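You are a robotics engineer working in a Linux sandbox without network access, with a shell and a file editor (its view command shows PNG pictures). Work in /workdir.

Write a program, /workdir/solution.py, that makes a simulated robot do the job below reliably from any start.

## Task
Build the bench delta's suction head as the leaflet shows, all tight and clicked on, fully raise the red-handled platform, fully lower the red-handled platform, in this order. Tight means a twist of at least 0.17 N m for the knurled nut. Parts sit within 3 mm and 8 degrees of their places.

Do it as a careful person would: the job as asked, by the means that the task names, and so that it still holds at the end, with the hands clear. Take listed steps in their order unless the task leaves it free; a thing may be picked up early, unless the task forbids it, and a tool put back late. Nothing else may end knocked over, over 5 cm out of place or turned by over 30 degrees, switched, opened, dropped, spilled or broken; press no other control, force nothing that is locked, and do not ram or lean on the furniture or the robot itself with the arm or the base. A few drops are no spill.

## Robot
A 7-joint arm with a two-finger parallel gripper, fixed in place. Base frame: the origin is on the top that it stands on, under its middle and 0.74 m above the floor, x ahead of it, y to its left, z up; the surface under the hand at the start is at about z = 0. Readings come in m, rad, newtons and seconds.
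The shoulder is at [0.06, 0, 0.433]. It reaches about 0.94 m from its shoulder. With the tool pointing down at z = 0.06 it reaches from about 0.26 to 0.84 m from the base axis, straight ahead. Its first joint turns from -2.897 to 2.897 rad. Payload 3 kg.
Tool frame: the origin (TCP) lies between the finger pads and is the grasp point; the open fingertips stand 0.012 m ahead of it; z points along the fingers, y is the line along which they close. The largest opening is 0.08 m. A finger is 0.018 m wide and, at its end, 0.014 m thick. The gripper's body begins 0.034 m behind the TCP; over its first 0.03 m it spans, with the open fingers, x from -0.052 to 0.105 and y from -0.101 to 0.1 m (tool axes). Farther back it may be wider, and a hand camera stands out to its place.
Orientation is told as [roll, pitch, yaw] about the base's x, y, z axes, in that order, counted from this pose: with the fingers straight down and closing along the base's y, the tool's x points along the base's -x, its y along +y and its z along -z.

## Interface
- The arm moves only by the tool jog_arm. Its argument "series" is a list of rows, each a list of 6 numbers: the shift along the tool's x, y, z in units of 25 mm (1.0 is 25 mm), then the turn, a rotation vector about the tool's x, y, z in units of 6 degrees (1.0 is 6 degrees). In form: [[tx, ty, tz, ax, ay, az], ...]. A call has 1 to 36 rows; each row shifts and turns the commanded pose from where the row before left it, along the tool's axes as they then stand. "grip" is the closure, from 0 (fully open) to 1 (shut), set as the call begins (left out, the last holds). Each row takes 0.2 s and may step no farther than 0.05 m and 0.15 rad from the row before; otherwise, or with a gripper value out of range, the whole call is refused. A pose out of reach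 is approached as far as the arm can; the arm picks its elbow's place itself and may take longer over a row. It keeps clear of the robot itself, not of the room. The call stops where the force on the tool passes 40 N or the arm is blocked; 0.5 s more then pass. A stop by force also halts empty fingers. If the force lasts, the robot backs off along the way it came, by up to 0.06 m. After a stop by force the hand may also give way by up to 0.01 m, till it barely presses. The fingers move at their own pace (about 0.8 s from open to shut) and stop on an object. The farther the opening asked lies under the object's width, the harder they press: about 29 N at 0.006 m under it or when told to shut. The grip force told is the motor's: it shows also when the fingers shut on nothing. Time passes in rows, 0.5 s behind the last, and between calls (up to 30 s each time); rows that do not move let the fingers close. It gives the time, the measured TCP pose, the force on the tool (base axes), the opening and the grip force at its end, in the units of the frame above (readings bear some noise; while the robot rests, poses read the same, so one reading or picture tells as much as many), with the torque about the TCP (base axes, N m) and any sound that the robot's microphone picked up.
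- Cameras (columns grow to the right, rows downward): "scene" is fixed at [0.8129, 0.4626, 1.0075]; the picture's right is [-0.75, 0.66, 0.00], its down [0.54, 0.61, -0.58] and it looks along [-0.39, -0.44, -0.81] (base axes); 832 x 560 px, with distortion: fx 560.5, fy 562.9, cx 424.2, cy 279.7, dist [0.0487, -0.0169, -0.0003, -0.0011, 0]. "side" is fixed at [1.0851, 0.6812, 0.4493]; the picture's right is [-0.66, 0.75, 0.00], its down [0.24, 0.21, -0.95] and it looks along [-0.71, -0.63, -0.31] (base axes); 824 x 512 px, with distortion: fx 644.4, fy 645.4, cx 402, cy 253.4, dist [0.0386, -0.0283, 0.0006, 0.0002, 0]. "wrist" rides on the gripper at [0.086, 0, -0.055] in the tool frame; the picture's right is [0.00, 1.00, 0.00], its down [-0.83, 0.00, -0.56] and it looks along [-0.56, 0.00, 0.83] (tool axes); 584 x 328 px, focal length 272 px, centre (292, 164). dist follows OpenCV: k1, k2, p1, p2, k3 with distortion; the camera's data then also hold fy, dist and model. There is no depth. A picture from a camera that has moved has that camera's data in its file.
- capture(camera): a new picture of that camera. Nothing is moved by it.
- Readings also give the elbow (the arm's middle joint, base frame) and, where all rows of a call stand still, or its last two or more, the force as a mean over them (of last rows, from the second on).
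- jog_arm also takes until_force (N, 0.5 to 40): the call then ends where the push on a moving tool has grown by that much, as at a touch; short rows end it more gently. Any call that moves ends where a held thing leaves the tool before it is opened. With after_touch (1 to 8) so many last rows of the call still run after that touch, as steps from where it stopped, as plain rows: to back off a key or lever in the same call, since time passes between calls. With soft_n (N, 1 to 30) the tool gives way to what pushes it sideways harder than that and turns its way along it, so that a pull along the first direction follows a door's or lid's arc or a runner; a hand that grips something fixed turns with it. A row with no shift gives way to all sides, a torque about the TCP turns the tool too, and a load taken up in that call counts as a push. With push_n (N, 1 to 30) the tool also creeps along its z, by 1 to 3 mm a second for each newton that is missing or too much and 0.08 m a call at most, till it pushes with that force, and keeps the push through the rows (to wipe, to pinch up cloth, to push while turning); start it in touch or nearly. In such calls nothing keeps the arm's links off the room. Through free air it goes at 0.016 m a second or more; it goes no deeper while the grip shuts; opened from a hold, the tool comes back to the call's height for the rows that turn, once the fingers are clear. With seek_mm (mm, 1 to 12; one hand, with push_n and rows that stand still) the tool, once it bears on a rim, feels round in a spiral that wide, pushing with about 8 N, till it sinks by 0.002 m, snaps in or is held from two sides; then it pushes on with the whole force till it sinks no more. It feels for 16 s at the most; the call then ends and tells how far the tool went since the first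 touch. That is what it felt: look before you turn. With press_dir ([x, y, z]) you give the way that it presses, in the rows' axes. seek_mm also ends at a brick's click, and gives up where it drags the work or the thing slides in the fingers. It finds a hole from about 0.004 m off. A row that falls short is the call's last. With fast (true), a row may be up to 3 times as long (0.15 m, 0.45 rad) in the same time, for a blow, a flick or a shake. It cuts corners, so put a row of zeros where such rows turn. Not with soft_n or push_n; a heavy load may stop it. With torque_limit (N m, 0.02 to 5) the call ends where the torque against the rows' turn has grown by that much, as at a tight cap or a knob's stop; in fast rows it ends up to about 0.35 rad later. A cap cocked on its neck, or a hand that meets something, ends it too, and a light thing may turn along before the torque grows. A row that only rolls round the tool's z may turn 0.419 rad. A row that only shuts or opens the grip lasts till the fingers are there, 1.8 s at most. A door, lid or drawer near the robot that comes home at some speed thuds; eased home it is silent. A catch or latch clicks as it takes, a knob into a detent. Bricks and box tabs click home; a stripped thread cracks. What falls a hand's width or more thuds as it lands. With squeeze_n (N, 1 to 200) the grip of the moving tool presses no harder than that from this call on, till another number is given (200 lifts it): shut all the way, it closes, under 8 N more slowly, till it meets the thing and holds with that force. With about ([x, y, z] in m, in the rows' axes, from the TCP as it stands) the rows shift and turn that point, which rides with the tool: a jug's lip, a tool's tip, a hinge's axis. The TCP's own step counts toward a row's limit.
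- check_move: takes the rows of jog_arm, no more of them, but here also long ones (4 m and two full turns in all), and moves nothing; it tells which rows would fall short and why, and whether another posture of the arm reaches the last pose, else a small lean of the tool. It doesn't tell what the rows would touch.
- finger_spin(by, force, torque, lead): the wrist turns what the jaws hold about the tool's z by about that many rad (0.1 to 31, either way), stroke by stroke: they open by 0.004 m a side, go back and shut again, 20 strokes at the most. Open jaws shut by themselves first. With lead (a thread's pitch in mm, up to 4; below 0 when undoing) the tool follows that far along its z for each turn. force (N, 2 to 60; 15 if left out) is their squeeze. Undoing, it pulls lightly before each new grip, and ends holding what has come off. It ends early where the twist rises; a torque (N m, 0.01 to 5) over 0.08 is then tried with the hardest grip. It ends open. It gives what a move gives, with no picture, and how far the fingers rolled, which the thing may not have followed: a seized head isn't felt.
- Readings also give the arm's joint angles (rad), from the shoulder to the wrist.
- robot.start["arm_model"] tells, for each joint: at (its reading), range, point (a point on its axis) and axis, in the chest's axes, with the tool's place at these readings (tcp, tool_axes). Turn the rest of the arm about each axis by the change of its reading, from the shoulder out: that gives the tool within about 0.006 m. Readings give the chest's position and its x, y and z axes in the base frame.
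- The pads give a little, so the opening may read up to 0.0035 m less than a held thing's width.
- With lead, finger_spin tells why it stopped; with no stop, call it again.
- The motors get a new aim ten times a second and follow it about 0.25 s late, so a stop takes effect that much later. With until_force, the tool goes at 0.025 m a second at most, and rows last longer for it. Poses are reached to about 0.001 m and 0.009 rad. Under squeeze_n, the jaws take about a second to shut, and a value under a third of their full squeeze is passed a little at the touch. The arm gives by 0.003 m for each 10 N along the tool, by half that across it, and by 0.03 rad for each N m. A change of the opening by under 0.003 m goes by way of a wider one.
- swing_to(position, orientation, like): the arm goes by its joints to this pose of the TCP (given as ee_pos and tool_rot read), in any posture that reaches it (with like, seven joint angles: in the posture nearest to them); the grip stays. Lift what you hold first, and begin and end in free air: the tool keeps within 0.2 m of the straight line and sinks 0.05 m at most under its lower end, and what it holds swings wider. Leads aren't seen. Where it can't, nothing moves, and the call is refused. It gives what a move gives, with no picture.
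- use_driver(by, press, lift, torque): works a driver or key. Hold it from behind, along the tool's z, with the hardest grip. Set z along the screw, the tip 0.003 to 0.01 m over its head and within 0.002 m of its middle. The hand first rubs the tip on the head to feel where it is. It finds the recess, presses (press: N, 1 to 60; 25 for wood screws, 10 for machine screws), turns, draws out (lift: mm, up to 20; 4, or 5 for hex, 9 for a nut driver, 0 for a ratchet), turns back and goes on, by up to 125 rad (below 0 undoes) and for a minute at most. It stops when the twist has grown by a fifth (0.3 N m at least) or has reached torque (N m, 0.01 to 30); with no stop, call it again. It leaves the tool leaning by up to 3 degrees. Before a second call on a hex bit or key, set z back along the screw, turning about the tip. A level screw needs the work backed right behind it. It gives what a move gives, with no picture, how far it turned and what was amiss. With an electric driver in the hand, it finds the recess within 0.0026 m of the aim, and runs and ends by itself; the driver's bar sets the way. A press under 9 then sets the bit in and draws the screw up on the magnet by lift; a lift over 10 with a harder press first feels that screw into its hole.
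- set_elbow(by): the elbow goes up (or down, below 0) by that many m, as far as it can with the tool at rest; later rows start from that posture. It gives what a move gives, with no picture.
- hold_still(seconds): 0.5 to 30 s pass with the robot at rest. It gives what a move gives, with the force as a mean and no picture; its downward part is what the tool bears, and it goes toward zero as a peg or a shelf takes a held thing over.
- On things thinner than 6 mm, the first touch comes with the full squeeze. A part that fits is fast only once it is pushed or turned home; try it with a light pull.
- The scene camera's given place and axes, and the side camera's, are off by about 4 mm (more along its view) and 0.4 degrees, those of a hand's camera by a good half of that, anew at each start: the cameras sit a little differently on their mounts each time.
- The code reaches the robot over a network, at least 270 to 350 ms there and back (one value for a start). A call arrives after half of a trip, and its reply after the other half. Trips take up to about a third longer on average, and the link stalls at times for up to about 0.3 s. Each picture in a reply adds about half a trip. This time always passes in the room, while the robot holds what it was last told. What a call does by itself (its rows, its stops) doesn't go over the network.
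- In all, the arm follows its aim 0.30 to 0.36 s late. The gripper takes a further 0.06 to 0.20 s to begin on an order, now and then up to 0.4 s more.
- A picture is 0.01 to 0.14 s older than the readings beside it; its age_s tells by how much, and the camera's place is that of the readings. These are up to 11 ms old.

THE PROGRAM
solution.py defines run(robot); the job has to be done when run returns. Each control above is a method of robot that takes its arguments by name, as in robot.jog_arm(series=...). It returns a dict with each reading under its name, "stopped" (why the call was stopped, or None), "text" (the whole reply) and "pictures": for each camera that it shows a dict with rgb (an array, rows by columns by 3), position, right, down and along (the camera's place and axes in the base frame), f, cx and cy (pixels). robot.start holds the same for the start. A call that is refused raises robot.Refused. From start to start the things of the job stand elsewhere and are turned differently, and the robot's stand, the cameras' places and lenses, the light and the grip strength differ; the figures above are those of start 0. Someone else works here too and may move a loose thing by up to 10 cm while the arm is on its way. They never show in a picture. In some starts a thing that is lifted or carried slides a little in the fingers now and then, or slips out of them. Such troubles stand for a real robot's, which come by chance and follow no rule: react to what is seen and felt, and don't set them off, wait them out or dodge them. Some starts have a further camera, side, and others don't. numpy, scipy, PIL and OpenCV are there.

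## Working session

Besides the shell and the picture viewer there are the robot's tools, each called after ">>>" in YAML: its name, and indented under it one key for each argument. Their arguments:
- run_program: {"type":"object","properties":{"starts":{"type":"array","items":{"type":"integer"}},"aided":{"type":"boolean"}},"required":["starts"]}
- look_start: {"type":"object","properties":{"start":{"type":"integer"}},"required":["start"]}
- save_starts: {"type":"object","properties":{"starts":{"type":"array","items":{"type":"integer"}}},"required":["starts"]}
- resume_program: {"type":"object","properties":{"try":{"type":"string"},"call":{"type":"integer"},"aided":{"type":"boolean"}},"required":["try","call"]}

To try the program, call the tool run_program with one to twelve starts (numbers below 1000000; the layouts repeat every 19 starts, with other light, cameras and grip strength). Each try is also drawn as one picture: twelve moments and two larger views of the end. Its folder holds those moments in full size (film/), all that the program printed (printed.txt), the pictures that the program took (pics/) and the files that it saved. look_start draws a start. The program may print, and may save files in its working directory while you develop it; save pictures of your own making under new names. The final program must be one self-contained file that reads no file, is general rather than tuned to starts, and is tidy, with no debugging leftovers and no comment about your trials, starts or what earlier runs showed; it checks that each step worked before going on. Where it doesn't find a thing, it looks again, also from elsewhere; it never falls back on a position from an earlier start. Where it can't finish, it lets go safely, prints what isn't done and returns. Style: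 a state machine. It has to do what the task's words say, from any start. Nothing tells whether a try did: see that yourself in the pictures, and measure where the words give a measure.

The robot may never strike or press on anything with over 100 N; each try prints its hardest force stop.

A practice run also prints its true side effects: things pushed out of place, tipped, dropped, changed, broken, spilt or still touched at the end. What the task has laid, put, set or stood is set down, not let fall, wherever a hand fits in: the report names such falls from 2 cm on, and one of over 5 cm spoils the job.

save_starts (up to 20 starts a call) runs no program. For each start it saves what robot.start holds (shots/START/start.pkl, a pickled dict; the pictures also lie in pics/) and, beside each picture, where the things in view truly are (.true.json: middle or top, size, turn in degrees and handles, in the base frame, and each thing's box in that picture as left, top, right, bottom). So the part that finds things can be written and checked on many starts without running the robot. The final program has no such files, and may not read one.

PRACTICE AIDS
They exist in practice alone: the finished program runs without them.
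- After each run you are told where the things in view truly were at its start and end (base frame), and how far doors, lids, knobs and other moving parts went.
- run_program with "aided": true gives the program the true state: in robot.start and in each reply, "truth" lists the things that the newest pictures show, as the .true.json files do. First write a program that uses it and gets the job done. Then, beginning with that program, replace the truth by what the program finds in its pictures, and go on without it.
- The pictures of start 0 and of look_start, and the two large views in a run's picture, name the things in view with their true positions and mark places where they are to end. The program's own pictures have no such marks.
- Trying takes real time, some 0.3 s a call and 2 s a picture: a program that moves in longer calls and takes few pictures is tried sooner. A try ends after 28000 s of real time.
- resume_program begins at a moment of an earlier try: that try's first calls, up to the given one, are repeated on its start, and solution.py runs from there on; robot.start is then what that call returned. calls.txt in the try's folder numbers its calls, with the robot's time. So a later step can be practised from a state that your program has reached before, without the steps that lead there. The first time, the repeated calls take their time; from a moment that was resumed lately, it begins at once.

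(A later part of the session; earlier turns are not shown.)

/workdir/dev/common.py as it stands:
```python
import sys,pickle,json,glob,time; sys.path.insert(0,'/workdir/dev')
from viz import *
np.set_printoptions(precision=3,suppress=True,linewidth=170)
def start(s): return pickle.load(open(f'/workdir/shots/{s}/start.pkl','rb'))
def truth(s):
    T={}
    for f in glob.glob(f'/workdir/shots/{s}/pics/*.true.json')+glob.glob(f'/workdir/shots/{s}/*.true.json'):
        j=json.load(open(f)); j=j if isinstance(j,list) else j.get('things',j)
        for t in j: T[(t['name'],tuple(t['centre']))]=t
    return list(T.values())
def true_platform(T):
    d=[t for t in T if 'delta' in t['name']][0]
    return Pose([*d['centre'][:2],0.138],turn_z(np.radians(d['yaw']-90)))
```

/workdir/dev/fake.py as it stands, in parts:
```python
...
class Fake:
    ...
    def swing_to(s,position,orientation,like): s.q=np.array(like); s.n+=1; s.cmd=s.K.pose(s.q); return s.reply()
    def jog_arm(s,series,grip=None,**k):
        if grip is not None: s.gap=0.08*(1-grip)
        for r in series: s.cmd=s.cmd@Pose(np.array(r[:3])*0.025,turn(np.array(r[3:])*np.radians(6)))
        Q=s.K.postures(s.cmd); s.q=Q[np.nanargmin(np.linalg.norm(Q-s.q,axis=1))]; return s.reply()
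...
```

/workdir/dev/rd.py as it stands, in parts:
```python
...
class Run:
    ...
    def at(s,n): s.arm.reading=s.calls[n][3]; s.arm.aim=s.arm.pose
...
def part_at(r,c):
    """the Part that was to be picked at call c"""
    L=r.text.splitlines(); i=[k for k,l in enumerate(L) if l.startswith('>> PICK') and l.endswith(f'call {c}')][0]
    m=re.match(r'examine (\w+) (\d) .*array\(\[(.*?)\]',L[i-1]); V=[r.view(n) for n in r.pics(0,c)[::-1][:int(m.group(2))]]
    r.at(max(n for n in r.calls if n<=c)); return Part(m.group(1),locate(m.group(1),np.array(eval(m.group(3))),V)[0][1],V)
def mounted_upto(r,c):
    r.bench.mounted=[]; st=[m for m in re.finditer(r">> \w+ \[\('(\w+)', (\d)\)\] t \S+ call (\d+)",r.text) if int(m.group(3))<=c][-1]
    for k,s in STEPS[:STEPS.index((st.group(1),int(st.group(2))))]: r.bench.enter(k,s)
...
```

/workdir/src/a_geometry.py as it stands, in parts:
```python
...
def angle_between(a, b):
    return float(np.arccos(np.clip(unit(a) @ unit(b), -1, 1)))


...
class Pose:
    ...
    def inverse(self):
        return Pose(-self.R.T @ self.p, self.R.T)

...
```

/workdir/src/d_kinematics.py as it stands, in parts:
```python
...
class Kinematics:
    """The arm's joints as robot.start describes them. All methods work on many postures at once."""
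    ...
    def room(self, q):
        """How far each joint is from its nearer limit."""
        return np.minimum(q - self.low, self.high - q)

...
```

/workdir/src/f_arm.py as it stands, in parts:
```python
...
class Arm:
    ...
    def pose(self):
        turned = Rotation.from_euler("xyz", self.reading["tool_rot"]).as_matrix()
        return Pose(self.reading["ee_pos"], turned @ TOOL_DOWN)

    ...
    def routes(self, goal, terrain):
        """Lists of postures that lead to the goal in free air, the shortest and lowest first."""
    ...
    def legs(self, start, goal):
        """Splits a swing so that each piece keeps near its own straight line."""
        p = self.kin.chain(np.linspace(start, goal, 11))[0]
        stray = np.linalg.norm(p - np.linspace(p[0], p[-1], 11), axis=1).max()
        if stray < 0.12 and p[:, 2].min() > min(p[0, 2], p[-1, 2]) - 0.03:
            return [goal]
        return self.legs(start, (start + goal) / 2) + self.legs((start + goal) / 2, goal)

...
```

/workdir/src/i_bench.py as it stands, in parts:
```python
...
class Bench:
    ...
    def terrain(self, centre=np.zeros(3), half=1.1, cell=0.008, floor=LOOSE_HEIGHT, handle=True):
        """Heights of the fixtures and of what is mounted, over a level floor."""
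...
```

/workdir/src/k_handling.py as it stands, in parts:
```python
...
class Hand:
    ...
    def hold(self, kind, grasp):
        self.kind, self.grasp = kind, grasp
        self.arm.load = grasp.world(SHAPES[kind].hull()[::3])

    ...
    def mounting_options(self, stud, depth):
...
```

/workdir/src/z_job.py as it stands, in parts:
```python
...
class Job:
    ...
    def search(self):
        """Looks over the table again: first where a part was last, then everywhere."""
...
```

```bash
cd /workdir && cat src/z_job.py && cat dev/tap.py dev/build.py dev/devrun.py dev/summ.py dev/rd.py
```

```text
from k_handling import *  #dev

# ----------------------------------------------------------------------- job

CENTRE = 3
STEPS = ([("gasket", CENTRE), ("manifold", CENTRE), ("ejector", CENTRE)] + [("filter", stud) for stud in range(3)]
         + [("nut", stud) for stud in (CENTRE, 0, 1, 2)] + [("muffler", CENTRE)] + [("cup", stud) for stud in range(3)])
SEARCHES = ((0.22, 0.3), (2.0, 0.36), (2.0, 0.28))      # radius and camera height
PATIENCE = 16                                           # setbacks allowed within one step
TIME_LIMIT = 3000


class State(enum.Enum):
    SURVEY = "survey"
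    MEASURE = "measure"
    FETCH = "fetch"
    SEARCH = "search"
    PICK = "pick"
    SET_DOWN = "set_down"
    MOUNT = "mount"
    TIGHTEN = "tighten"
    RAISE = "raise_platform"
    LOWER = "lower_platform"
    GIVE_UP = "give_up"
    PARK = "park"
    DONE = None


class Job:
    """The state machine. Each state is a method that returns the next state."""

    def __init__(self, robot):
        self.robot = robot
        self.arm, self.bench = Arm(robot), Bench()
        self.scout = Scout(self.arm, self.bench)
        self.hand = Hand(self.arm, self.bench, self.scout)
        self.steps = list(STEPS)
        self.strokes = ["raise the platform", "lower the platform"]
        self.part = None            # the part to be picked up next
        self.site = None            # where a part was last seen or lost
        self.low = None             # the TCP's height with the handle down
        self.setbacks = self.searches = self.misfits = 0

    def run(self):
        state = State.SURVEY
        while state is not State.DONE:
            note(">>", state.name, self.steps[:1], "t", self.arm.reading["time_s"], "call", getattr(self.robot, "n", ""))  #dev
            try:
                state = getattr(self, state.value)()
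            except (Trouble, self.robot.Refused) as trouble:
                print(f"{state.name}: {trouble}")
                state = self.recover(state, trouble)
            spent = self.setbacks > PATIENCE or self.arm.reading["time_s"] > TIME_LIMIT and self.steps
            if spent and state not in (State.PARK, State.DONE):
                state = State.GIVE_UP

    def recover(self, state, trouble):
        """The state in which to go on after a trouble."""
        self.setbacks += 1
        if state is State.PARK:
            return State.DONE
        if state is State.GIVE_UP:
            return State.PARK
        if isinstance(trouble, PlatformLost):
            return State.MEASURE
        if isinstance(trouble, Slipped):
            self.site, self.searches = self.arm.pose.p, 0
            return State.SEARCH
        if state is State.PICK:
            if isinstance(trouble, NoWay):
                self.bench.rule_out(self.part.kind, self.part.pose.p)
            return State.FETCH
        if state is State.MOUNT:
            self.misfits += 1
            return State.SET_DOWN if isinstance(trouble, NoWay) or self.misfits % 3 == 0 else State.MOUNT
        return state

    def onward(self):
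        """The state for what is to be done next."""
        if self.hand.holding:
            return State.MOUNT
        return State.FETCH if self.steps else State.RAISE

    def step_done(self):
        self.bench.enter(*self.steps.pop(0))
        self.setbacks = self.searches = self.misfits = 0
        return self.onward()

    def survey(self):
        """Finds the table, the delta and the leaflet."""
        bench, pictures = self.bench, self.robot.start["pictures"]
        views = [View(pictures[camera]) for camera in ("scene", "side") if camera in pictures]
        views.append(self.arm.view(pictures["wrist"]) if self.setbacks == 0 else self.arm.look())
        for view in views:
            bench.note_table(view)
        bench.platform = find_platform(views + bench.overviews)
        near, radius = (self.arm.pose.p, 2.0) if bench.platform is None else (bench.platform.p, 0.58)
        close = list(self.scout.sweep(near, radius, 0.4 + 0.03 * self.setbacks, 120))
        bench.platform = find_platform(close) or bench.platform
        bench.leaflet = find_leaflet(views + close, bench.plan, bench.on_table)
        if bench.platform is None or bench.leaflet is None and self.setbacks < 2:
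            raise Trouble("the delta or the leaflet was not found")
        bench.surveyed = True
        return State.MEASURE

    def measure(self):
        """Measures the platform closely; where that has failed, it is looked for anew."""
        bench = self.bench
        if self.setbacks:
            views = list(self.scout.sweep(bench.platform.p, 0.2, 0.36, 20))
            bench.platform = find_platform(views) or bench.platform
        self.scout.calibrate()
        if not bench.sighted:
            for view in bench.overviews:
                bench.note_parts(view)
        return self.onward()

    def fetch(self):
        """Looks closely at the likeliest sighting of the part that is needed."""
        kind = self.steps[0][0]
        places = [place for _, other, place in self.bench.sighted if other == kind]
        if not places:
            return State.SEARCH
        self.site = places[0]
        try:
            self.part = self.scout.examine(kind, places[0])
        except NoWay:
            self.part = None
        if self.part is None:
            self.bench.rule_out(kind, places[0])
            return State.FETCH
        return State.PICK

    def search(self):
        """Looks over the table again: first where a part was last, then everywhere."""
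        if self.searches >= len(SEARCHES):
            return State.GIVE_UP
        bench, kind = self.bench, self.steps[0][0]
        radius, height = SEARCHES[self.searches]
        self.searches += 1
        bench.ruled_out = bench.ruled_out * (radius < 1)
        for view in self.scout.sweep(bench.platform.p if self.site is None else self.site, radius, height, 30):
            if any(other == kind and doubt < 0.8 for doubt, other, _ in bench.note_parts(view)) and radius > 1:
                self.searches -= 1
                self.setbacks += 1
                break
        return State.FETCH

    def pick(self):
        self.hand.pick(self.part)
        return State.MOUNT if self.part.upright else State.SET_DOWN

    def set_down(self):
        """Puts the part down to take it anew."""
        self.setbacks += 1
        self.bench.sighted.insert(0, (0.0, self.hand.kind, self.hand.set_down()))
        return State.FETCH

    def mount(self):
        kind, stud = self.steps[0]
        self.hand.mount(stud)
        return State.TIGHTEN if kind == "nut" else self.step_done()

    def tighten(self):
        self.hand.tighten(self.steps[0][1])
        return self.step_done()

    def raise_platform(self):
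        if self.low is None:
            self.hand.take_handle()
            self.low = self.arm.pose.p[2]
        rise = self.hand.move_platform(1) - self.low
        note("rise", rise)  #dev
        if rise < STROKE - 0.003:
            raise Trouble("the platform stopped short of the top")
        self.strokes.pop(0)
        return State.LOWER

    def lower_platform(self):
        left = self.hand.move_platform(-1) - self.low
        note("left", left)  #dev
        if left > 0.002:
            raise Trouble("the platform stopped short of the bottom")
        self.arm.shift(-UP * 0.001)
        self.strokes.pop(0)
        return State.PARK

    def give_up(self):
        self.setbacks = 0
        if self.hand.holding:
            self.hand.set_down()
        return State.PARK

    def park(self):
        """Lets go, takes the hand clear and tells how far the job has got."""
        todo = [f"mount a {kind}" for kind, _ in self.steps] + self.strokes
        print("Not done: " + ", ".join(todo) if todo else "The job is done.")
        if self.hand.holding:
            self.arm.feel(self.arm.aim.shifted(-UP * self.arm.pose.p[2]), 3, 0.02)
        self.hand.release()
        self.arm.feel(self.arm.aim.shifted(UP * max(0.02, 0.32 - self.arm.pose.p[2])), 10, 0.01)
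        return State.DONE


def run(robot):
    Job(robot).run()
import sys,pickle,time; sys.path.insert(0,'/workdir/src')
import numpy as np
np.set_printoptions(precision=4,suppress=True,linewidth=200,legacy='1.25')
class Tap:
    """wraps robot, logs"""
    def __init__(s,robot,verbose=False): s.r=robot; s.start=robot.start; s.Refused=robot.Refused; s.log=[]; s.last=robot.start; s.truth=robot.start.get('truth'); s.n=0; s.verbose=verbose; s.calls=[]; s.t0=time.time(); s.limit=4200
    def __getattr__(s,name):
        def f(**k):
            if time.time()-s.t0>s.limit or s.n>2500: raise RuntimeError('dev watchdog')
            try: x=getattr(s.r,name)(**k)
            except s.r.Refused as e: print('   REFUSED',name,str(e)[:100]); raise
            finally: s.n+=1
            if 'ee_pos' in x: s.last=x
            r={a:b for a,b in s.last.items() if a not in('truth','pictures','arm_model')}
            s.calls.append((s.n,name,k,r))
            st=x.get('stopped') or ''
            if s.verbose and name!='capture' or x.get('heard') or st and 'as much as was asked' not in st: print('   #%d'%s.n,name,{a:b for a,b in k.items() if a not in('series','like','position','orientation','press_dir')},st[:90],x.get('heard') or '',x['ee_pos'],x['wrist_force'],x['finger_gap'])
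            if x.get('truth'): s.truth=x['truth']
            if name=='capture': s.log.append(dict(n=s.n,pic=x['pictures'][k['camera']],cam=k['camera'],truth=x.get('truth'),reading=r))
            return x
        return f
import glob,sys,re
dev=len(sys.argv)>1
out=[]
for f in sorted(glob.glob('/workdir/src/[a-z]_*.py')):
    L=[l for l in open(f).read().splitlines() if not (l.endswith('#dev') and (not dev or re.match(r'from \w+ import \*',l)))]
    out.append('\n'.join(L).strip('\n'))
head=open('/workdir/src/header.txt').read()
s=head+'\n\n\n'.join(out)+'\n'
if dev:
    t=open('/workdir/dev/tap.py').read().replace("; sys.path.insert(0,'/workdir/src')","")
    d=open('/workdir/dev/devrun.py').read(); d=d[d.index('def devrun'):]
    s+='\nimport io,contextlib,traceback\n'+t+d+'\n'+(open(sys.argv[1]).read() if sys.argv[1].endswith('.py') else 'def run(robot): devrun(robot)\n')
open('/workdir/solution.py','w').write(s); compile(s,'s','exec'); print(len(s.splitlines()),'lines')
import sys,traceback; sys.path.insert(0,'/workdir/dev')
from tap import *
import io,contextlib
import z_job
from z_job import *
def devrun(robot,setup=None,keep=True):
    tap=Tap(robot); t0=time.time(); out=open('log.txt','w',buffering=1)
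    job=Job(tap)
    with contextlib.redirect_stdout(out):
        try:
            if setup: setup(job,tap)
            job.run()
        except Exception: traceback.print_exc(file=out)
    out.close()
    b=job.bench
    if keep:
        for l in tap.log: l['pic']['rgb']=cv2.imencode('.png',np.ascontiguousarray(l['pic']['rgb']))[1]
        pickle.dump(dict(start=dict(robot.start),log=tap.log,calls=tap.calls,mount=job.arm.mount,platform=b.platform and (b.platform.p,b.platform.R),leaflet=b.leaflet and (b.leaflet.p,b.leaflet.R)),open('data.pkl','wb'))
    L=open('log.txt').read().splitlines()
    print('rt %.0f'%(time.time()-t0),L[-1][:150] if L else '')
import sys,glob,re
for d in sorted(glob.glob(f'/workdir/runs/{sys.argv[1]}_start*'),key=lambda d:int(d.split('start')[1])):
    n=int(d.split('start')[1]); L=open(d+'/log.txt').read().splitlines(); last=''; out={}
    for l in L:
        m=re.match(r">> (\w+) \[(.*)\] t (\S+) call (\d+)",l)
        if m: last=m; continue
        if re.match(r'[A-Z_]+: ',l) or 'Error' in l or l.startswith('set down') or 'crack' in l or 'its limit' in l or 'blocked' in l or 'thud' in l:
            t='set down' if l.startswith('set down') else 'thud' if 'thud' in l else 'limit '+l.split()[1] if 'its limit' in l else l.strip()[:52]
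            out.setdefault((re.sub(r"[(') ]",'',last.group(2)),t),[]).append(last.group(4))
    ref=sum('REFUSED' in l for l in L)
    print(f'== {n} (L{n%19}) t={last.group(3)} ref {ref}',*['DONE' for l in L if l.startswith('The job')],'; '.join(f"{k[0]} c{v[0]}{'x%d'%len(v) if len(v)>1 else ''} {k[1]}" for k,v in out.items()))
"""loads the data of a dev run"""
import sys; sys.path.insert(0,'/workdir/dev')
from common import *
from z_job import *
import re
np.set_printoptions(precision=4,suppress=True,linewidth=200,legacy='1.25')
class Run:
    def __init__(s,name):
        d=s.d=pickle.load(open(f'/workdir/runs/{name}/data.pkl','rb'))
        class R:
            start=d['start']
            class Refused(Exception): pass
        s.job=j=Job(R); s.arm,s.bench,s.hand=j.arm,j.bench,j.hand; s.arm.mount[:]=d['mount']; b=s.bench; b.platform=Pose(*d['platform']); b.leaflet=d['leaflet'] and Pose(*d['leaflet']); b.surveyed=True
        s.log={l['n']:l for l in d['log']}; s.calls={c[0]:c for c in d['calls']}; s.V={}
        s.text=open(f'/workdir/runs/{name}/log.txt').read()
        end=int(re.search(r'>> MEASURE.*call (\d+)',s.text).group(1))
        P=d['start']['pictures']; s.fixed=[View(P[c]) for c in ('scene','side') if c in P]
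        b.overviews=[s.view(n) for n in s.log if n<=end][::-1]
        for v in s.fixed+b.overviews: b.note_table(v)
    def sight(s):
        for v in s.bench.overviews: s.bench.note_parts(v)
    def view(s,n):
        if n not in s.V:
            l=s.log[n]; keep=s.arm.reading; s.arm.reading=l['reading']; s.V[n]=s.arm.view({**l['pic'],'rgb':cv2.imdecode(l['pic']['rgb'],1)}); s.arm.reading=keep
        return s.V[n]
    def at(s,n): s.arm.reading=s.calls[n][3]; s.arm.aim=s.arm.pose
    def pics(s,a,b): return [n for n in s.log if a<n<=b]
    def show(s,a,b):
        for n in range(a,b+1):
            if n in s.calls:
                _,name,k,r=s.calls[n]
                if name!='capture': print(n,name,{x:y for x,y in k.items() if x not in('series','like','position','orientation','press_dir')},r['ee_pos'],np.round(r['tool_rot'],2),r['wrist_force'],r['finger_gap'],(r['stopped'] or '')[:60],r.get('heard') or '')
def hmap(t,top=0.045): return cv2.applyColorMap(np.uint8(np.clip(t.height/top,0,1)*255),cv2.COLORMAP_VIRIDIS)[::-1].copy()
def small(v,k=0.6): return cv2.resize(np.uint8(v.rgb[...,::-1]),None,fx=k,fy=k,interpolation=cv2.INTER_AREA)
import j_looking,k_handling,collections
j_looking.note=k_handling.note=lambda *a:None
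def part_at(r,c):
    """the Part that was to be picked at call c"""
    L=r.text.splitlines(); i=[k for k,l in enumerate(L) if l.startswith('>> PICK') and l.endswith(f'call {c}')][0]
    m=re.match(r'examine (\w+) (\d) .*array\(\[(.*?)\]',L[i-1]); V=[r.view(n) for n in r.pics(0,c)[::-1][:int(m.group(2))]]
    r.at(max(n for n in r.calls if n<=c)); return Part(m.group(1),locate(m.group(1),np.array(eval(m.group(3))),V)[0][1],V)
def mounted_upto(r,c):
    r.bench.mounted=[]; st=[m for m in re.finditer(r">> \w+ \[\('(\w+)', (\d)\)\] t \S+ call (\d+)",r.text) if int(m.group(3))<=c][-1]
    for k,s in STEPS[:STEPS.index((st.group(1),int(st.group(2))))]: r.bench.enter(k,s)
def why(r,options):
    T=r.bench.terrain(); f=sorted([o for o in options if np.isfinite(o[0])],key=lambda o:o[0])
    return f'options {len(options)} finite {len(f)} routes {[len(r.arm.routes(o[1],T)) for o in f[:4]]} start clear {r.arm.clearance(r.arm.joints[None],T,0.016)[0]:.3f} best {[round(o[0],1) for o in f[:2]]}'
```

```bash
cd /workdir && ls runs | tail -30; grep -h REFUSED runs/018_*/log.txt | cut -c1-160 | sort | uniq -c; ls runs/018_start21; sed -n 145,165p runs/018_start21/calls.txt | cut -c1-400
```

```text
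014_start38
015_start0
015_start1
015_start11
015_start12
015_start15
015_start16
015_start18
015_start2
015_start5
015_start6
015_start7
015_start9
016_start7
016_start9
017_start0
017_start7
018_start21
018_start24
018_start25
018_start26
018_start28
018_start30
018_start31
018_start32
018_start33
018_start34
018_start36
018_start37
019_start0
   2500    REFUSED swing_to it found no way there; nothing moved
calls.txt
data.pkl
film
film.png
log.txt
pics
printed.txt
solution.py
145 323.5 s jog_arm
146 324.7 s jog_arm
147 327.1 s jog_arm
148 328.6 s jog_arm
149 330.5 s jog_arm
150 333.2 s jog_arm
151 335.8 s swing_to
152 338.8 s swing_to
153 341.5 s swing_to
154 343.3 s swing_to
155 345.0 s swing_to
156 347.8 s swing_to
157 349.5 s swing_to
158 351.2 s swing_to
159 353.9 s swing_to
160 355.5 s swing_to
161 357.2 s swing_to
162 359.8 s swing_to
163 361.5 s swing_to
164 363.2 s swing_to
165 367.4 s swing_to
```

```bash
cd /workdir && cat solution.py | tail -60; cat runs/019_start*/printed.txt | head -60
```

```text
import sys; sys.path.insert(0,'/workdir/dev')
from tap import *
from z_job import *
def run(robot):
    arm=Arm(robot); out=open('log.txt','w',buffering=1)
    def go(q):
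        q=np.array(q,float)
        try: arm.swing(q)
        except robot.Refused: return 'X'
        except Trouble: return 'T'
        return '.' if np.abs(arm.joints-q)[4:].max()<0.35 else 'o'
    def via(q):
        a=arm.joints; n=int(np.abs(np.array(q)-a).max()/0.5)+1
        return ''.join(go(x) for x in np.linspace(a,q,n+1)[1:])
    B=[0.7,0.0,0,2.0,0]; via(B+[1.1,0]); R=np.arange(-3.5,2.01,0.5)
    print('q7',R,file=out)
    for k,q6 in enumerate((0.5,0.2,-0.1,-0.4)):
        s=''
        for q7 in R[::(-1)**k]:
            c=go(B+[q6,q7]) if s and s[-1]=='.' else 'X'
            if c!='.':
                via(B+[0.9,arm.joints[6]]); via(B+[0.9,q7]); c=go(B+[q6,q7]).replace('.',',')
            s+=c if c!=',' or s and s[-1]=='.' else '.'
        print(q6,s[::(-1)**k],file=out)
    via(B+[0.9,arm.joints[6]])
    for a,b in (([0.5,0.2,-0.4,2.3,-2.6,-0.4,-0.1],[0.2,0.1,0,2.4,0,0.8,-0.5]),([0.9,-0.1,-0.5,2.6,-1.4,0,-1.3],[0.0,-0.1,0,2.6,0,0.7,-0.5]),([0.2,0.2,0.6,2.3,1.3,0,-0.5],[0.9,-0.1,0,2.6,0,0.7,-0.5])):
        for mode in (0,1):
            p=via(a); 
            if mode==0: r=''.join(go(q) for q in arm.legs(arm.joints,np.array(b)))
            else: r=via(b)
            print(a,p,'->',r,np.round(arm.joints,1),file=out)
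    out.close()
```

```bash
cd /workdir && grep -n -A14 "call 149$" runs/018_start21/log.txt | cut -c1-200 | head -40; cat > dev/t30.py <<'E'
import sys; sys.path.insert(0,'/workdir/dev')
from rd import *
for name,c in (('018_start21',149),('018_start26',159),('018_start28',45),('018_start31',39),('018_start32',312),('018_start36',117)):
    r=Run(name); print('==',name)
    ns=sorted(r.calls)
    for n in ns:
        if c-6<=n<=c+14:
            _,nm,k,x=r.calls[n]
            if nm!='capture': print(n,nm,x['ee_pos'],np.round(x['tool_rot'],2),np.round(x['joint angles'],2),x['finger_gap'],np.round(k.get('like',[]),2) if nm=='swing_to' else '')
E
python dev/t30.py
```

```text
54:>> MOUNT [('filter', 1)] t 330.5 call 149
55-   REFUSED swing_to it found no way there; nothing moved
56-   REFUSED swing_to it found no way there; nothing moved
57-   REFUSED swing_to it found no way there; nothing moved
58-   REFUSED swing_to it found no way there; nothing moved
59-   REFUSED swing_to it found no way there; nothing moved
60-   REFUSED swing_to it found no way there; nothing moved
61-   REFUSED swing_to it found no way there; nothing moved
62-   REFUSED swing_to it found no way there; nothing moved
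63-   REFUSED swing_to it found no way there; nothing moved
64-   REFUSED swing_to it found no way there; nothing moved
65-   REFUSED swing_to it found no way there; nothing moved
66-   REFUSED swing_to it found no way there; nothing moved
67-   REFUSED swing_to it found no way there; nothing moved
68-   REFUSED swing_to it found no way there; nothing moved
== 018_start21
143 jog_arm [0.2406, 0.2382, 0.0628] [ 0.   -0.    2.88] [ 0.97  0.54 -0.08  2.87 -0.16 -0.26 -1.83] 0.0291 
145 jog_arm [0.2405, 0.2386, 0.031] [ 0.   -0.    2.88] [ 0.98  0.68 -0.08  2.8  -0.15 -0.34 -1.82] 0.0291 
146 jog_arm [0.2404, 0.2384, 0.031] [ 0.   -0.    2.88] [ 0.98  0.68 -0.08  2.8  -0.15 -0.34 -1.82] 0.0291 
147 jog_arm [0.2405, 0.2383, 0.013] [ 0.   -0.    2.88] [ 0.98  0.75 -0.08  2.76 -0.15 -0.38 -1.82] 0.0291 
148 jog_arm [0.2405, 0.2382, 0.013] [ 0.   -0.    2.88] [ 0.98  0.75 -0.08  2.76 -0.15 -0.38 -1.82] 0.0162 
149 jog_arm [0.2404, 0.2382, 0.0374] [ 0.   -0.    2.88] [ 0.98  0.65 -0.08  2.82 -0.16 -0.33 -1.82] 0.0162 
150 jog_arm [0.2402, 0.2379, 0.0681] [ 0.   -0.    2.88] [ 0.97  0.52 -0.09  2.88 -0.18 -0.25 -1.81] 0.0162 
151 swing_to [0.2718, 0.2787, 0.2503] [0.   0.   2.88] [ 1.   -0.22 -0.09  2.88 -0.05  0.49 -1.92] 0.0162 [ 1.05 -0.22 -0.15  2.88 -0.07  0.48 -1.91]
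152 swing_to [0.4634, 0.094, 0.2456] [-0.19  0.36  2.67] [ 0.56 -0.   -0.54  2.74 -1.37 -0.01 -1.32] 0.0162 [ 0.67 -0.   -0.65  2.74 -1.38 -0.01 -1.31]
155 swing_to [0.4631, 0.0942, 0.2499] [-0.19  0.36  2.68] [ 0.93 -0.04 -0.91  2.76 -1.33  0.02 -1.37] 0.0162 [ 1.05 -0.04 -1.03  2.75 -1.34  0.03 -1.37]
157 swing_to [0.4632, 0.0941, 0.2499] [-0.19  0.36  2.68] [ 0.93 -0.04 -0.91  2.76 -1.33  0.02 -1.37] 0.0162 [ 1.   -0.04 -0.98  2.75 -1.34  0.02 -1.37]
159 swing_to [0.4632, 0.0941, 0.2499] [-0.19  0.36  2.68] [ 0.93 -0.04 -0.91  2.76 -1.33  0.02 -1.37] 0.0162 [ 0.96 -0.04 -0.95  2.76 -1.33  0.02 -1.37]
163 swing_to [0.4632, 0.0941, 0.2499] [-0.19  0.36  2.68] [ 0.93 -0.04 -0.91  2.76 -1.33  0.02 -1.37] 0.0162 [ 0.96 -0.04 -0.95  2.76 -1.33  0.02 -1.37]
== 018_start26
153 jog_arm [0.6317, -0.1617, 0.0316] [ 0. -0.  0.] [-0.26  0.88 -0.01  1.91  0.02  0.35 -0.29] 0.0289 
154 jog_arm [0.6317, -0.1617, 0.0316] [ 0. -0.  0.] [-0.26  0.88 -0.01  1.91  0.02  0.35 -0.29] 0.0289 
155 jog_arm [0.6337, -0.1619, 0.0303] [0. 0. 0.] [-0.26  0.89 -0.01  1.9   0.02  0.36 -0.29] 0.0289 
156 jog_arm [0.6326, -0.161, 0.0308] [ 0. -0.  0.] [-0.26  0.88 -0.01  1.91  0.02  0.35 -0.29] 0.0289 
157 jog_arm [0.633, -0.1611, 0.0128] [ 0. -0.  0.] [-0.26  0.93 -0.01  1.88  0.02  0.33 -0.29] 0.0289 
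158 jog_arm [0.633, -0.1611, 0.0127] [ 0. -0.  0.] [-0.26  0.93 -0.01  1.88  0.02  0.33 -0.29] 0.017 
159 jog_arm [0.633, -0.1607, 0.0375] [ 0. -0.  0.] [-0.26  0.87 -0.01  1.92  0.02  0.36 -0.29] 0.017 
160 jog_arm [0.633, -0.161, 0.0675] [ 0. -0.  0.] [-0.26  0.79 -0.01  1.96  0.02  0.39 -0.29] 0.017 
161 swing_to [0.6007, 0.0707, 0.1816] [ 0.48 -0.09 -0.78] [-0.35  0.49  0.59  2.29  1.33 -0.04 -0.46] 0.017 [-0.37  0.5   0.61  2.28  1.37 -0.05 -0.5 ]
164 swing_to [0.6008, 0.0719, 0.1815] [ 0.48 -0.09 -0.78] [-0.35  0.49  0.59  2.29  1.33 -0.04 -0.45] 0.017 [-0.34  0.49  0.57  2.29  1.35 -0.03 -0.47]
166 swing_to [0.6008, 0.0718, 0.1814] [ 0.48 -0.09 -0.78] [-0.35  0.5   0.59  2.29  1.33 -0.04 -0.45] 0.017 [-0.33  0.49  0.57  2.29  1.35 -0.03 -0.47]
168 swing_to [0.6003, 0.0719, 0.2497] [ 0.48 -0.08 -0.78] [-0.19  0.24  0.4   2.4   1.03  0.13 -0.07] 0.017 [-0.24  0.25  0.44  2.41  1.01  0.12 -0.05]
172 swing_to [0.6005, 0.0717, 0.2498] [ 0.48 -0.08 -0.78] [-0.19  0.24  0.4   2.4   1.03  0.13 -0.07] 0.017 [-0.24  0.25  0.45  2.41  1.    0.12 -0.05]
== 018_start28
39 jog_arm [0.3482, -0.4032, 0.041] [ 0.   -0.    1.27] [-0.98  0.72  0.02  2.27 -0.05  0.15 -2.18] 0.0324 
40 jog_arm [0.3481, -0.4031, 0.041] [ 0.   -0.    1.27] [-0.98  0.72  0.02  2.27 -0.05  0.15 -2.18] 0.0324 
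41 jog_arm [0.3473, -0.4026, 0.0398] [0.   0.   1.27] [-0.96  0.72  0.    2.28 -0.05  0.14 -2.18] 0.0324 
42 jog_arm [0.3481, -0.403, 0.0408] [0.   0.   1.27] [-0.96  0.72  0.    2.28 -0.05  0.14 -2.17] 0.0324 
43 jog_arm [0.3482, -0.4032, 0.0317] [0.   0.   1.27] [-0.96  0.75  0.    2.26 -0.06  0.13 -2.17] 0.0324 
44 jog_arm [0.3482, -0.4032, 0.0316] [ 0.   -0.    1.27] [-0.98  0.75  0.02  2.26 -0.06  0.14 -2.18] 0.019 
45 jog_arm [0.3478, -0.402, 0.0555] [ 0.   -0.    1.27] [-0.98  0.68  0.02  2.3  -0.06  0.17 -2.18] 0.019 
46 jog_arm [0.3467, -0.4028, 0.0663] [ 0.   -0.    1.27] [-0.99  0.64  0.02  2.31 -0.06  0.19 -2.18] 0.019 
47 swing_to [0.3121, -0.4021, 0.2949] [0.24 0.16 2.21] [-0.42 -0.05 -0.57  2.56 -0.55  0.52 -2.72] 0.0191 [-0.31 -0.05 -0.68  2.55 -0.56  0.53 -2.7 ]
48 swing_to [0.2983, -0.2555, 0.2497] [ 0.   -0.    3.14] [ 0.37 -0.73 -1.38  2.8  -1.05  0.85 -3.23] 0.0191 [ 0.37 -0.75 -1.39  2.79 -1.07  0.87 -3.23]
51 swing_to [0.2984, -0.2555, 0.2498] [0.   0.   3.14] [ 0.36 -0.73 -1.38  2.8  -1.05  0.85 -3.23] 0.0191 [ 0.37 -0.74 -1.38  2.79 -1.06  0.86 -3.23]
53 swing_to [0.2984, -0.2555, 0.2498] [0.   0.   3.14] [ 0.36 -0.73 -1.38  2.8  -1.05  0.85 -3.23] 0.0191 [ 0.37 -0.74 -1.38  2.79 -1.06  0.86 -3.23]
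55 swing_to [0.2984, -0.2555, 0.2498] [0.   0.   3.14] [ 0.36 -0.73 -1.38  2.8  -1.05  0.85 -3.23] 0.0191 [ 0.37 -0.75 -1.39  2.79 -1.07  0.87 -3.23]
57 swing_to [0.3872, -0.2638, 0.2737] [-0.17  0.52  1.99] [ 0.41 -0.25 -1.31  2.7  -1.86  0.17 -1.18] 0.0191 [ 0.41 -0.25 -1.31  2.71 -1.87  0.18 -1.16]
== 018_start31
33 jog_arm [0.1694, -0.2104, 0.0403] [ 0.   -0.    1.84] [-1.44  0.64  0.1   2.59 -2.54  0.11 -0.65] 0.0322 
34 jog_arm [0.1694, -0.2103, 0.0404] [ 0.   -0.    1.84] [-1.44  0.64  0.1   2.59 -2.54  0.11 -0.65] 0.0322 
35 jog_arm [0.1694, -0.2091, 0.0391] [ 0.   -0.    1.84] [-1.44  0.65  0.11  2.59 -2.54  0.12 -0.65] 0.0322 
36 jog_arm [0.1693, -0.2091, 0.0405] [0.   0.   1.85] [-1.44  0.64  0.11  2.6  -2.55  0.12 -0.65] 0.0322 
37 jog_arm [0.1695, -0.2094, 0.0317] [0.   0.   1.85] [-1.45  0.67  0.12  2.58 -2.56  0.14 -0.65] 0.0322 
38 jog_arm [0.1694, -0.2092, 0.0317] [0.   0.   1.85] [-1.45  0.67  0.12  2.58 -2.56  0.14 -0.65] 0.0188 
39 jog_arm [0.1696, -0.2081, 0.0554] [0.   0.   1.85] [-1.42  0.58  0.09  2.63 -2.52  0.09 -0.66] 0.0188 
40 jog_arm [0.1689, -0.2086, 0.1298] [0.   0.   1.85] [-1.02  0.31 -0.3   2.74 -2.4  -0.13 -0.75] 0.0188 
== 018_start32
306 jog_arm [0.2753, -0.0381, 0.0335] [0.   0.   3.14] [-0.6   0.67  0.15  2.63 -2.59  0.18 -1.02] 0.0345 
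307 jog_arm [0.2752, -0.0381, 0.0335] [0.   0.   3.14] [-0.6   0.67  0.15  2.63 -2.59  0.18 -1.01] 0.0345 
308 jog_arm [0.2753, -0.0381, 0.0325] [ 0.   -0.   -3.14] [-0.58  0.67  0.14  2.62 -2.58  0.17 -1.03] 0.0345 
309 jog_arm [0.2747, -0.0368, 0.0313] [0.   0.   3.14] [-0.6   0.68  0.16  2.63 -2.59  0.19 -1.01] 0.0345 
310 jog_arm [0.2751, -0.0362, 0.0155] [0.   0.   3.14] [-0.61  0.74  0.17  2.6  -2.61  0.22 -1.  ] 0.0345 
311 jog_arm [0.2751, -0.0361, 0.0154] [0.   0.   3.14] [-0.61  0.74  0.17  2.6  -2.61  0.22 -1.  ] 0.0216 
312 jog_arm [0.2753, -0.0369, 0.0414] [0.   0.   3.14] [-0.58  0.64  0.15  2.65 -2.58  0.16 -1.02] 0.0216 
313 jog_arm [0.274, -0.0365, 0.0683] [0.   0.   3.14] [-0.55  0.53  0.12  2.7  -2.54  0.1  -1.04] 0.0216 
314 swing_to [0.4055, -0.0589, 0.1501] [-0.    0.01  3.14] [ 0.14  0.48 -0.43  2.33 -2.63 -0.42 -0.72] 0.0216 [ 0.12  0.48 -0.39  2.32 -2.69 -0.41 -0.65]
317 swing_to [0.4054, -0.0589, 0.1499] [-0.    0.01  3.14] [ 0.14  0.48 -0.43  2.33 -2.63 -0.42 -0.72] 0.0216 [ 0.14  0.48 -0.42  2.33 -2.64 -0.41 -0.71]
320 swing_to [0.4054, -0.0589, 0.1499] [-0.    0.01  3.14] [ 0.14  0.48 -0.43  2.33 -2.63 -0.42 -0.72] 0.0216 [ 0.13  0.48 -0.42  2.33 -2.64 -0.41 -0.71]
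324 swing_to [0.4054, -0.0589, 0.1499] [-0.    0.01  3.14] [ 0.14  0.48 -0.43  2.33 -2.63 -0.42 -0.72] 0.0216 [ 0.13  0.48 -0.42  2.33 -2.64 -0.41 -0.71]
== 018_start36
111 jog_arm [0.2671, -0.0257, 0.0306] [0.   0.   2.62] [-0.58  0.68  0.17  2.65 -2.59  0.21 -0.47] 0.0384 
112 jog_arm [0.267, -0.0256, 0.0306] [0.   0.   2.62] [-0.58  0.68  0.17  2.65 -2.59  0.21 -0.47] 0.0384 
113 jog_arm [0.268, -0.0254, 0.0315] [-0.    0.    2.62] [-0.59  0.68  0.18  2.65 -2.6   0.21 -0.46] 0.0384 
114 jog_arm [0.2669, -0.0245, 0.0308] [-0.    0.    2.62] [-0.59  0.68  0.18  2.65 -2.6   0.21 -0.46] 0.0384 
115 jog_arm [0.2671, -0.0244, 0.0125] [-0.    0.    2.62] [-0.58  0.75  0.18  2.61 -2.64  0.24 -0.41] 0.0384 
116 jog_arm [0.2671, -0.0243, 0.0125] [0.   0.01 2.62] [-0.57  0.74  0.17  2.62 -2.63  0.25 -0.41] 0.025 
117 jog_arm [0.2675, -0.0253, 0.0365] [0.   0.   2.62] [-0.55  0.65  0.16  2.66 -2.6   0.19 -0.43] 0.025 
118 jog_arm [0.267, -0.0241, 0.0667] [0.   0.   2.62] [-0.51  0.53  0.13  2.71 -2.56  0.12 -0.46] 0.025 
119 swing_to [0.4073, -0.0406, 0.15] [0.   0.   2.62] [ 0.21  0.48 -0.44  2.33 -2.63 -0.42 -0.14] 0.025 [ 0.16  0.48 -0.38  2.31 -2.71 -0.42 -0.05]
122 swing_to [0.4074, -0.0406, 0.15] [0.   0.   2.62] [ 0.21  0.48 -0.44  2.33 -2.63 -0.42 -0.14] 0.025 [ 0.19  0.48 -0.42  2.32 -2.66 -0.42 -0.11]
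125 swing_to [0.4073, -0.0406, 0.15] [0.   0.   2.62] [ 0.21  0.48 -0.44  2.33 -2.63 -0.42 -0.14] 0.025 [ 0.19  0.48 -0.42  2.32 -2.66 -0.42 -0.11]
129 swing_to [0.4073, -0.0406, 0.15] [0.   0.   2.62] [ 0.21  0.48 -0.44  2.33 -2.63 -0.42 -0.14] 0.025 [ 0.19  0.48 -0.42  2.32 -2.66 -0.42 -0.11]
```

```bash
cd /workdir && cat > dev/t31.py <<'E'
import sys; sys.path.insert(0,'/workdir/dev')
from rd import *
for name,c,c2,kind,stud in (('018_start21',149,152,'filter',1),('018_start26',159,161,'filter',1),('018_start28',45,48,'gasket',3),('018_start31',39,40,'gasket',3),('018_start32',312,314,'nut',3),('018_start36',117,119,'ejector',3)):
    r=Run(name); print('==',name, 'platform',r.bench.platform.p)
    pc=[int(m.group(1)) for m in re.finditer(r'>> PICK .* call (\d+)',r.text) if int(m.group(1))<c][-1]
    part=part_at(r,pc); mounted_upto(r,c); kind=part.kind
    stud=int(re.search(r">> MOUNT \[\('\w+', (\d)\)\] t \S+ call %d"%c,r.text).group(1))
    r.at(c-1); r.hand.hold(kind,r.arm.pose.inverse()@part.pose); r.at(c)
    depth=STUD_LENGTH-(THREAD_START if kind=='nut' else SEATS[kind])
    O=sorted([o for o in r.hand.mounting_options(stud,depth) if np.isfinite(o[0])],key=lambda o:o[0])
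    for o in O[:4]: print(kind,round(o[0],2),np.round(o[1],2))
    r.at(c+1); T=r.bench.terrain()
    R=r.arm.routes(O[0][1],T)[0]; a=r.arm.joints
    for stop in R:
        for q in r.arm.legs(a,stop):
            P=r.arm.kin.pose(q); print('   leg',np.round(q,2),np.round(P.p,3),'tilt',round(np.degrees(angle_between(P.axis,-UP)))); a=q
E
python dev/t31.py
```

```text
== 018_start21 platform [ 0.3099 -0.1851  0.1375]
filter 1.22 [ 0.34  0.21 -1.22  2.61 -2.71 -0.5  -2.27]
filter 1.22 [ 0.34  0.22 -1.22  2.61 -2.71 -0.5  -1.49]
filter 1.22 [ 0.35  0.22 -1.24  2.61 -2.69 -0.5  -2.03]
filter 1.22 [ 0.32  0.21 -1.2   2.6  -2.73 -0.49 -1.73]
   leg [ 1.05 -0.22 -0.15  2.88 -0.07  0.48 -1.91] [0.272 0.279 0.25 ] tilt 0
   leg [ 0.7  -0.   -0.68  2.74 -1.39 -0.01 -2.09] [0.462 0.093 0.244] tilt 23
   leg [ 0.34  0.21 -1.22  2.61 -2.71 -0.5  -2.27] [ 0.258 -0.185  0.227] tilt 0
== 018_start26 platform [0.3143 0.1945 0.1376]
filter 1.21 [-0.46  0.21  1.22  2.61  2.72 -0.49 -1.49]
filter 1.21 [-0.48  0.22  1.24  2.62  2.7  -0.5  -1.73]
filter 1.22 [-0.47  0.21  1.23  2.61  2.7  -0.5  -0.95]
filter 1.22 [-0.47  0.21  1.23  2.61  2.71 -0.49 -2.27]
   leg [-0.36  0.5   0.6   2.28  1.37 -0.05 -0.89] [0.601 0.071 0.182] tilt 28
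   leg [-0.46  0.21  1.22  2.61  2.72 -0.49 -1.49] [0.278 0.158 0.227] tilt 0
== 018_start28 platform [ 0.2596 -0.1848  0.1379]
gasket 1.8 [ 0.44  0.21 -1.4   2.67 -2.68 -0.48 -1.37]
gasket 1.8 [ 0.44  0.22 -1.23  2.62 -2.69 -0.49  0.91]
gasket 1.85 [-1.64  0.25  0.98  2.52  2.71 -0.52 -2.39]
   leg [-0.31 -0.05 -0.68  2.55 -0.56  0.52 -2.7 ] [ 0.313 -0.401  0.293] tilt 17
   leg [ 0.38 -0.74 -1.38  2.79 -1.06  0.86 -3.23] [ 0.3   -0.255  0.25 ] tilt 0
   leg [ 0.44  0.21 -1.4   2.67 -2.68 -0.48 -1.37] [ 0.233 -0.184  0.225] tilt 0
== 018_start31 platform [ 0.3924 -0.2653  0.1376]
gasket 0.85 [-0.89  0.1   0.18  2.58 -0.05  0.46 -2.51]
gasket 0.9 [-0.81  0.06  0.19  2.64 -0.02  0.44  1.75]
gasket 1.33 [ 0.96  0.05 -1.64  2.72  0.12  0.43 -0.53]
   leg [-0.48 -0.16 -0.81  2.77 -1.68  0.31 -1.51] [ 0.208 -0.371  0.255] tilt 31
   leg [ 0.05 -0.62 -1.33  2.81 -0.97  0.76 -2.27] [ 0.222 -0.31   0.25 ] tilt 0
   leg [-0.89  0.1   0.18  2.58 -0.05  0.46 -2.51] [ 0.399 -0.291  0.226] tilt 0
== 018_start32 platform [ 0.0959 -0.4522  0.1377]
nut 0.23 [-1.55  0.22  0.03  2.38 -0.02  0.54 -1.07]
nut 0.23 [-1.55  0.22  0.03  2.39 -0.01  0.54 -0.29]
nut 0.23 [-1.48  0.22 -0.04  2.38  0.01  0.54 -0.83]
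nut 0.23 [-1.49  0.22 -0.03  2.38  0.    0.54 -1.61]
   leg [ 0.12  0.48 -0.39  2.32 -2.69 -0.41 -0.65] [ 0.405 -0.058  0.15 ] tilt 0
   leg [-0.72  0.35 -0.18  2.35 -1.35  0.06 -0.86] [ 0.441 -0.374  0.204] tilt 26
   leg [-1.55  0.22  0.03  2.38 -0.02  0.54 -1.07] [ 0.085 -0.504  0.229] tilt 0
== 018_start36 platform [ 0.0529 -0.3854  0.1367]
ejector 0.9 [ 0.29  0.14 -1.81  2.76  0.32  0.44 -0.77]
ejector 0.9 [ 0.31  0.13 -1.84  2.76  0.29  0.44 -1.01]
ejector 0.9 [ 0.26  0.15 -1.78  2.76  0.35  0.45 -1.31]
ejector 0.9 [ 0.29  0.14 -1.81  2.76  0.32  0.44 -1.55]
   leg [ 0.16  0.48 -0.38  2.31 -2.71 -0.42 -0.05] [ 0.408 -0.04   0.15 ] tilt 0
   leg [ 0.23  0.31 -1.09  2.54 -1.2   0.01 -0.41] [ 0.407 -0.351  0.239] tilt 31
   leg [ 0.29  0.14 -1.81  2.76  0.32  0.44 -0.77] [ 0.053 -0.386  0.226] tilt 0
```

```bash
cd /workdir && cat > solution.py <<'E'
import sys; sys.path.insert(0,'/workdir/dev')
from tap import *
from z_job import *
def run(robot):
    d=pickle.load(open('/workdir/runs/018_start31/data.pkl','rb'))
    kin=Kinematics(d['start']); out=open('log.txt','w',buffering=1)
    st={'r':robot.start}
    print(list(robot.start.keys()),file=out)
    def J(): return np.array(st['r']['joint angles'])
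    def go(q,like=True):
        q=np.array(q,float); g=kin.pose(q)
        try: st['r']=robot.swing_to(position=g.p.tolist(),orientation=Rotation.from_matrix(g.R@TOOL_DOWN).as_euler('xyz').tolist(),**({'like':q.tolist()} if like else {}))
        except robot.Refused as e: print('  X',np.round(q,2),np.round(g.p,2),round(np.degrees(angle_between(g.axis,-UP))),like,e,file=out); return False
        print('  ok',np.round(q,2),np.round(g.p,2),round(np.degrees(angle_between(g.axis,-UP))),like,'->',np.round(J(),2),st['r']['stopped'],st['r']['finger_gap'],file=out); return True
    st['r']=robot.jog_arm(series=[[0,0,-1,0,0,0]]*5)
    a=J(); print('start',np.round(a,2),file=out)
    def back():
        if np.abs(J()-a).max()>0.05: print(' back',file=out); go(a)
    b=np.array([-0.48,-0.16,-0.81,2.77,-1.68,0.31,-1.51])
    print('whole',file=out); go(b); back()
    print('no like',file=out); go(b,False); back()
    print('pieces',file=out)
    for q in np.linspace(a,b,6)[1:]: go(q)
    back()
    for j in range(7):
        for s in (0.5,-0.5):
            q=a.copy(); q[j]+=s
            if kin.room(q).min()>0.02 and kin.pose(q).p[2]>0.17 and j in (4,5,6):
                print('joint',j+1,s,file=out); go(q); back()
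    for dq in (1.0,1.6,2.4):
        q=a.copy(); q[4]+=dq; print('q5',dq,file=out); go(q); back()
        q[6]-=dq; print('q5,q7',dq,file=out); go(q); back()
    out.close()
E
cat runs/018_start31/calls.txt | sed -n 36,44p
```

```text
36 89.1 s jog_arm
37 90.9 s jog_arm
38 92.3 s jog_arm
39 94.3 s jog_arm
40 98.4 s jog_arm
41 155.2 s swing_to
42 158.6 s swing_to
43 161.2 s swing_to
44 161.6 s capture
```

>>> resume_program:
  try: "018_start31"
  call: 40

```text
start 31: the program ran to its end; ended at 125 s after 30 calls; force stops 0; side effects: head gasket is still touched; picture: runs/020_start31/film.png
truly, at the start (base frame, m): bench delta middle [0.392, -0.265, 0.035], turned -45.0 degrees; star gasket middle [0.172, -0.174, 0.023], turned -44.0 degrees; star manifold middle [0.287, -0.063, 0.014], turned 48.0 degrees; brass filter middle [0.252, -0.343, 0.007], turned 48.0 degrees; brass filter middle [0.618, -0.447, 0.015], turned -119.0 degrees; brass filter middle [0.327, -0.461, 0.007], turned -3.0 degrees; blue ejector middle [0.638, -0.488, 0.015], turned -65.0 degrees; knurled nut middle [0.582, -0.479, 0.015], turned 39.0 degrees; knurled nut middle [0.36, -0.513, 0.007], turned 103.0 degrees; knurled nut middle [0.748, -0.413, 0.007], turned -54.0 degrees; knurled nut middle [0.695, -0.537, 0.007], turned -75.0 degrees; small suction cup middle [0.581, -0.646, 0.014], turned -118.0 degrees; small suction cup middle [0.472, -0.591, 0.014], turned 64.0 degrees; small suction cup middle [0.596, -0.541, 0.022], turned -113.0 degrees; white muffler middle [0.504, -0.634, 0.011], turned -103.0 degrees; red-handled platform middle [0.383, -0.275, 0.137], slid to 0.0001 (shut 0.0, open 0.06)
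truly, at the end (base frame, m): bench delta middle [0.392, -0.265, 0.035], turned -45.0 degrees; star gasket middle [0.315, -0.496, 0.446], turned -166.0 degrees; star manifold middle [0.287, -0.063, 0.014], turned 48.0 degrees; brass filter middle [0.252, -0.343, 0.007], turned 48.0 degrees; brass filter middle [0.618, -0.447, 0.015], turned -119.0 degrees; brass filter middle [0.327, -0.461, 0.007], turned -3.0 degrees; blue ejector middle [0.638, -0.488, 0.015], turned -65.0 degrees; knurled nut middle [0.582, -0.479, 0.015], turned 39.0 degrees; knurled nut middle [0.36, -0.513, 0.007], turned 103.0 degrees; knurled nut middle [0.748, -0.413, 0.007], turned -54.0 degrees; knurled nut middle [0.695, -0.537, 0.007], turned -75.0 degrees; small suction cup middle [0.581, -0.646, 0.014], turned -118.0 degrees; small suction cup middle [0.472, -0.591, 0.014], turned 64.0 degrees; small suction cup middle [0.596, -0.541, 0.022], turned -113.0 degrees; white muffler middle [0.504, -0.634, 0.011], turned -103.0 degrees; red-handled platform middle [0.383, -0.275, 0.137], slid to 0.0001 (shut 0.0, open 0.06)
truly, parts that move: red-handled platform slides from 0 (shut) to 60 (open) mm: 0.1 at the start, 0.1 to 0.1 on the way, 0.1 at the end
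```

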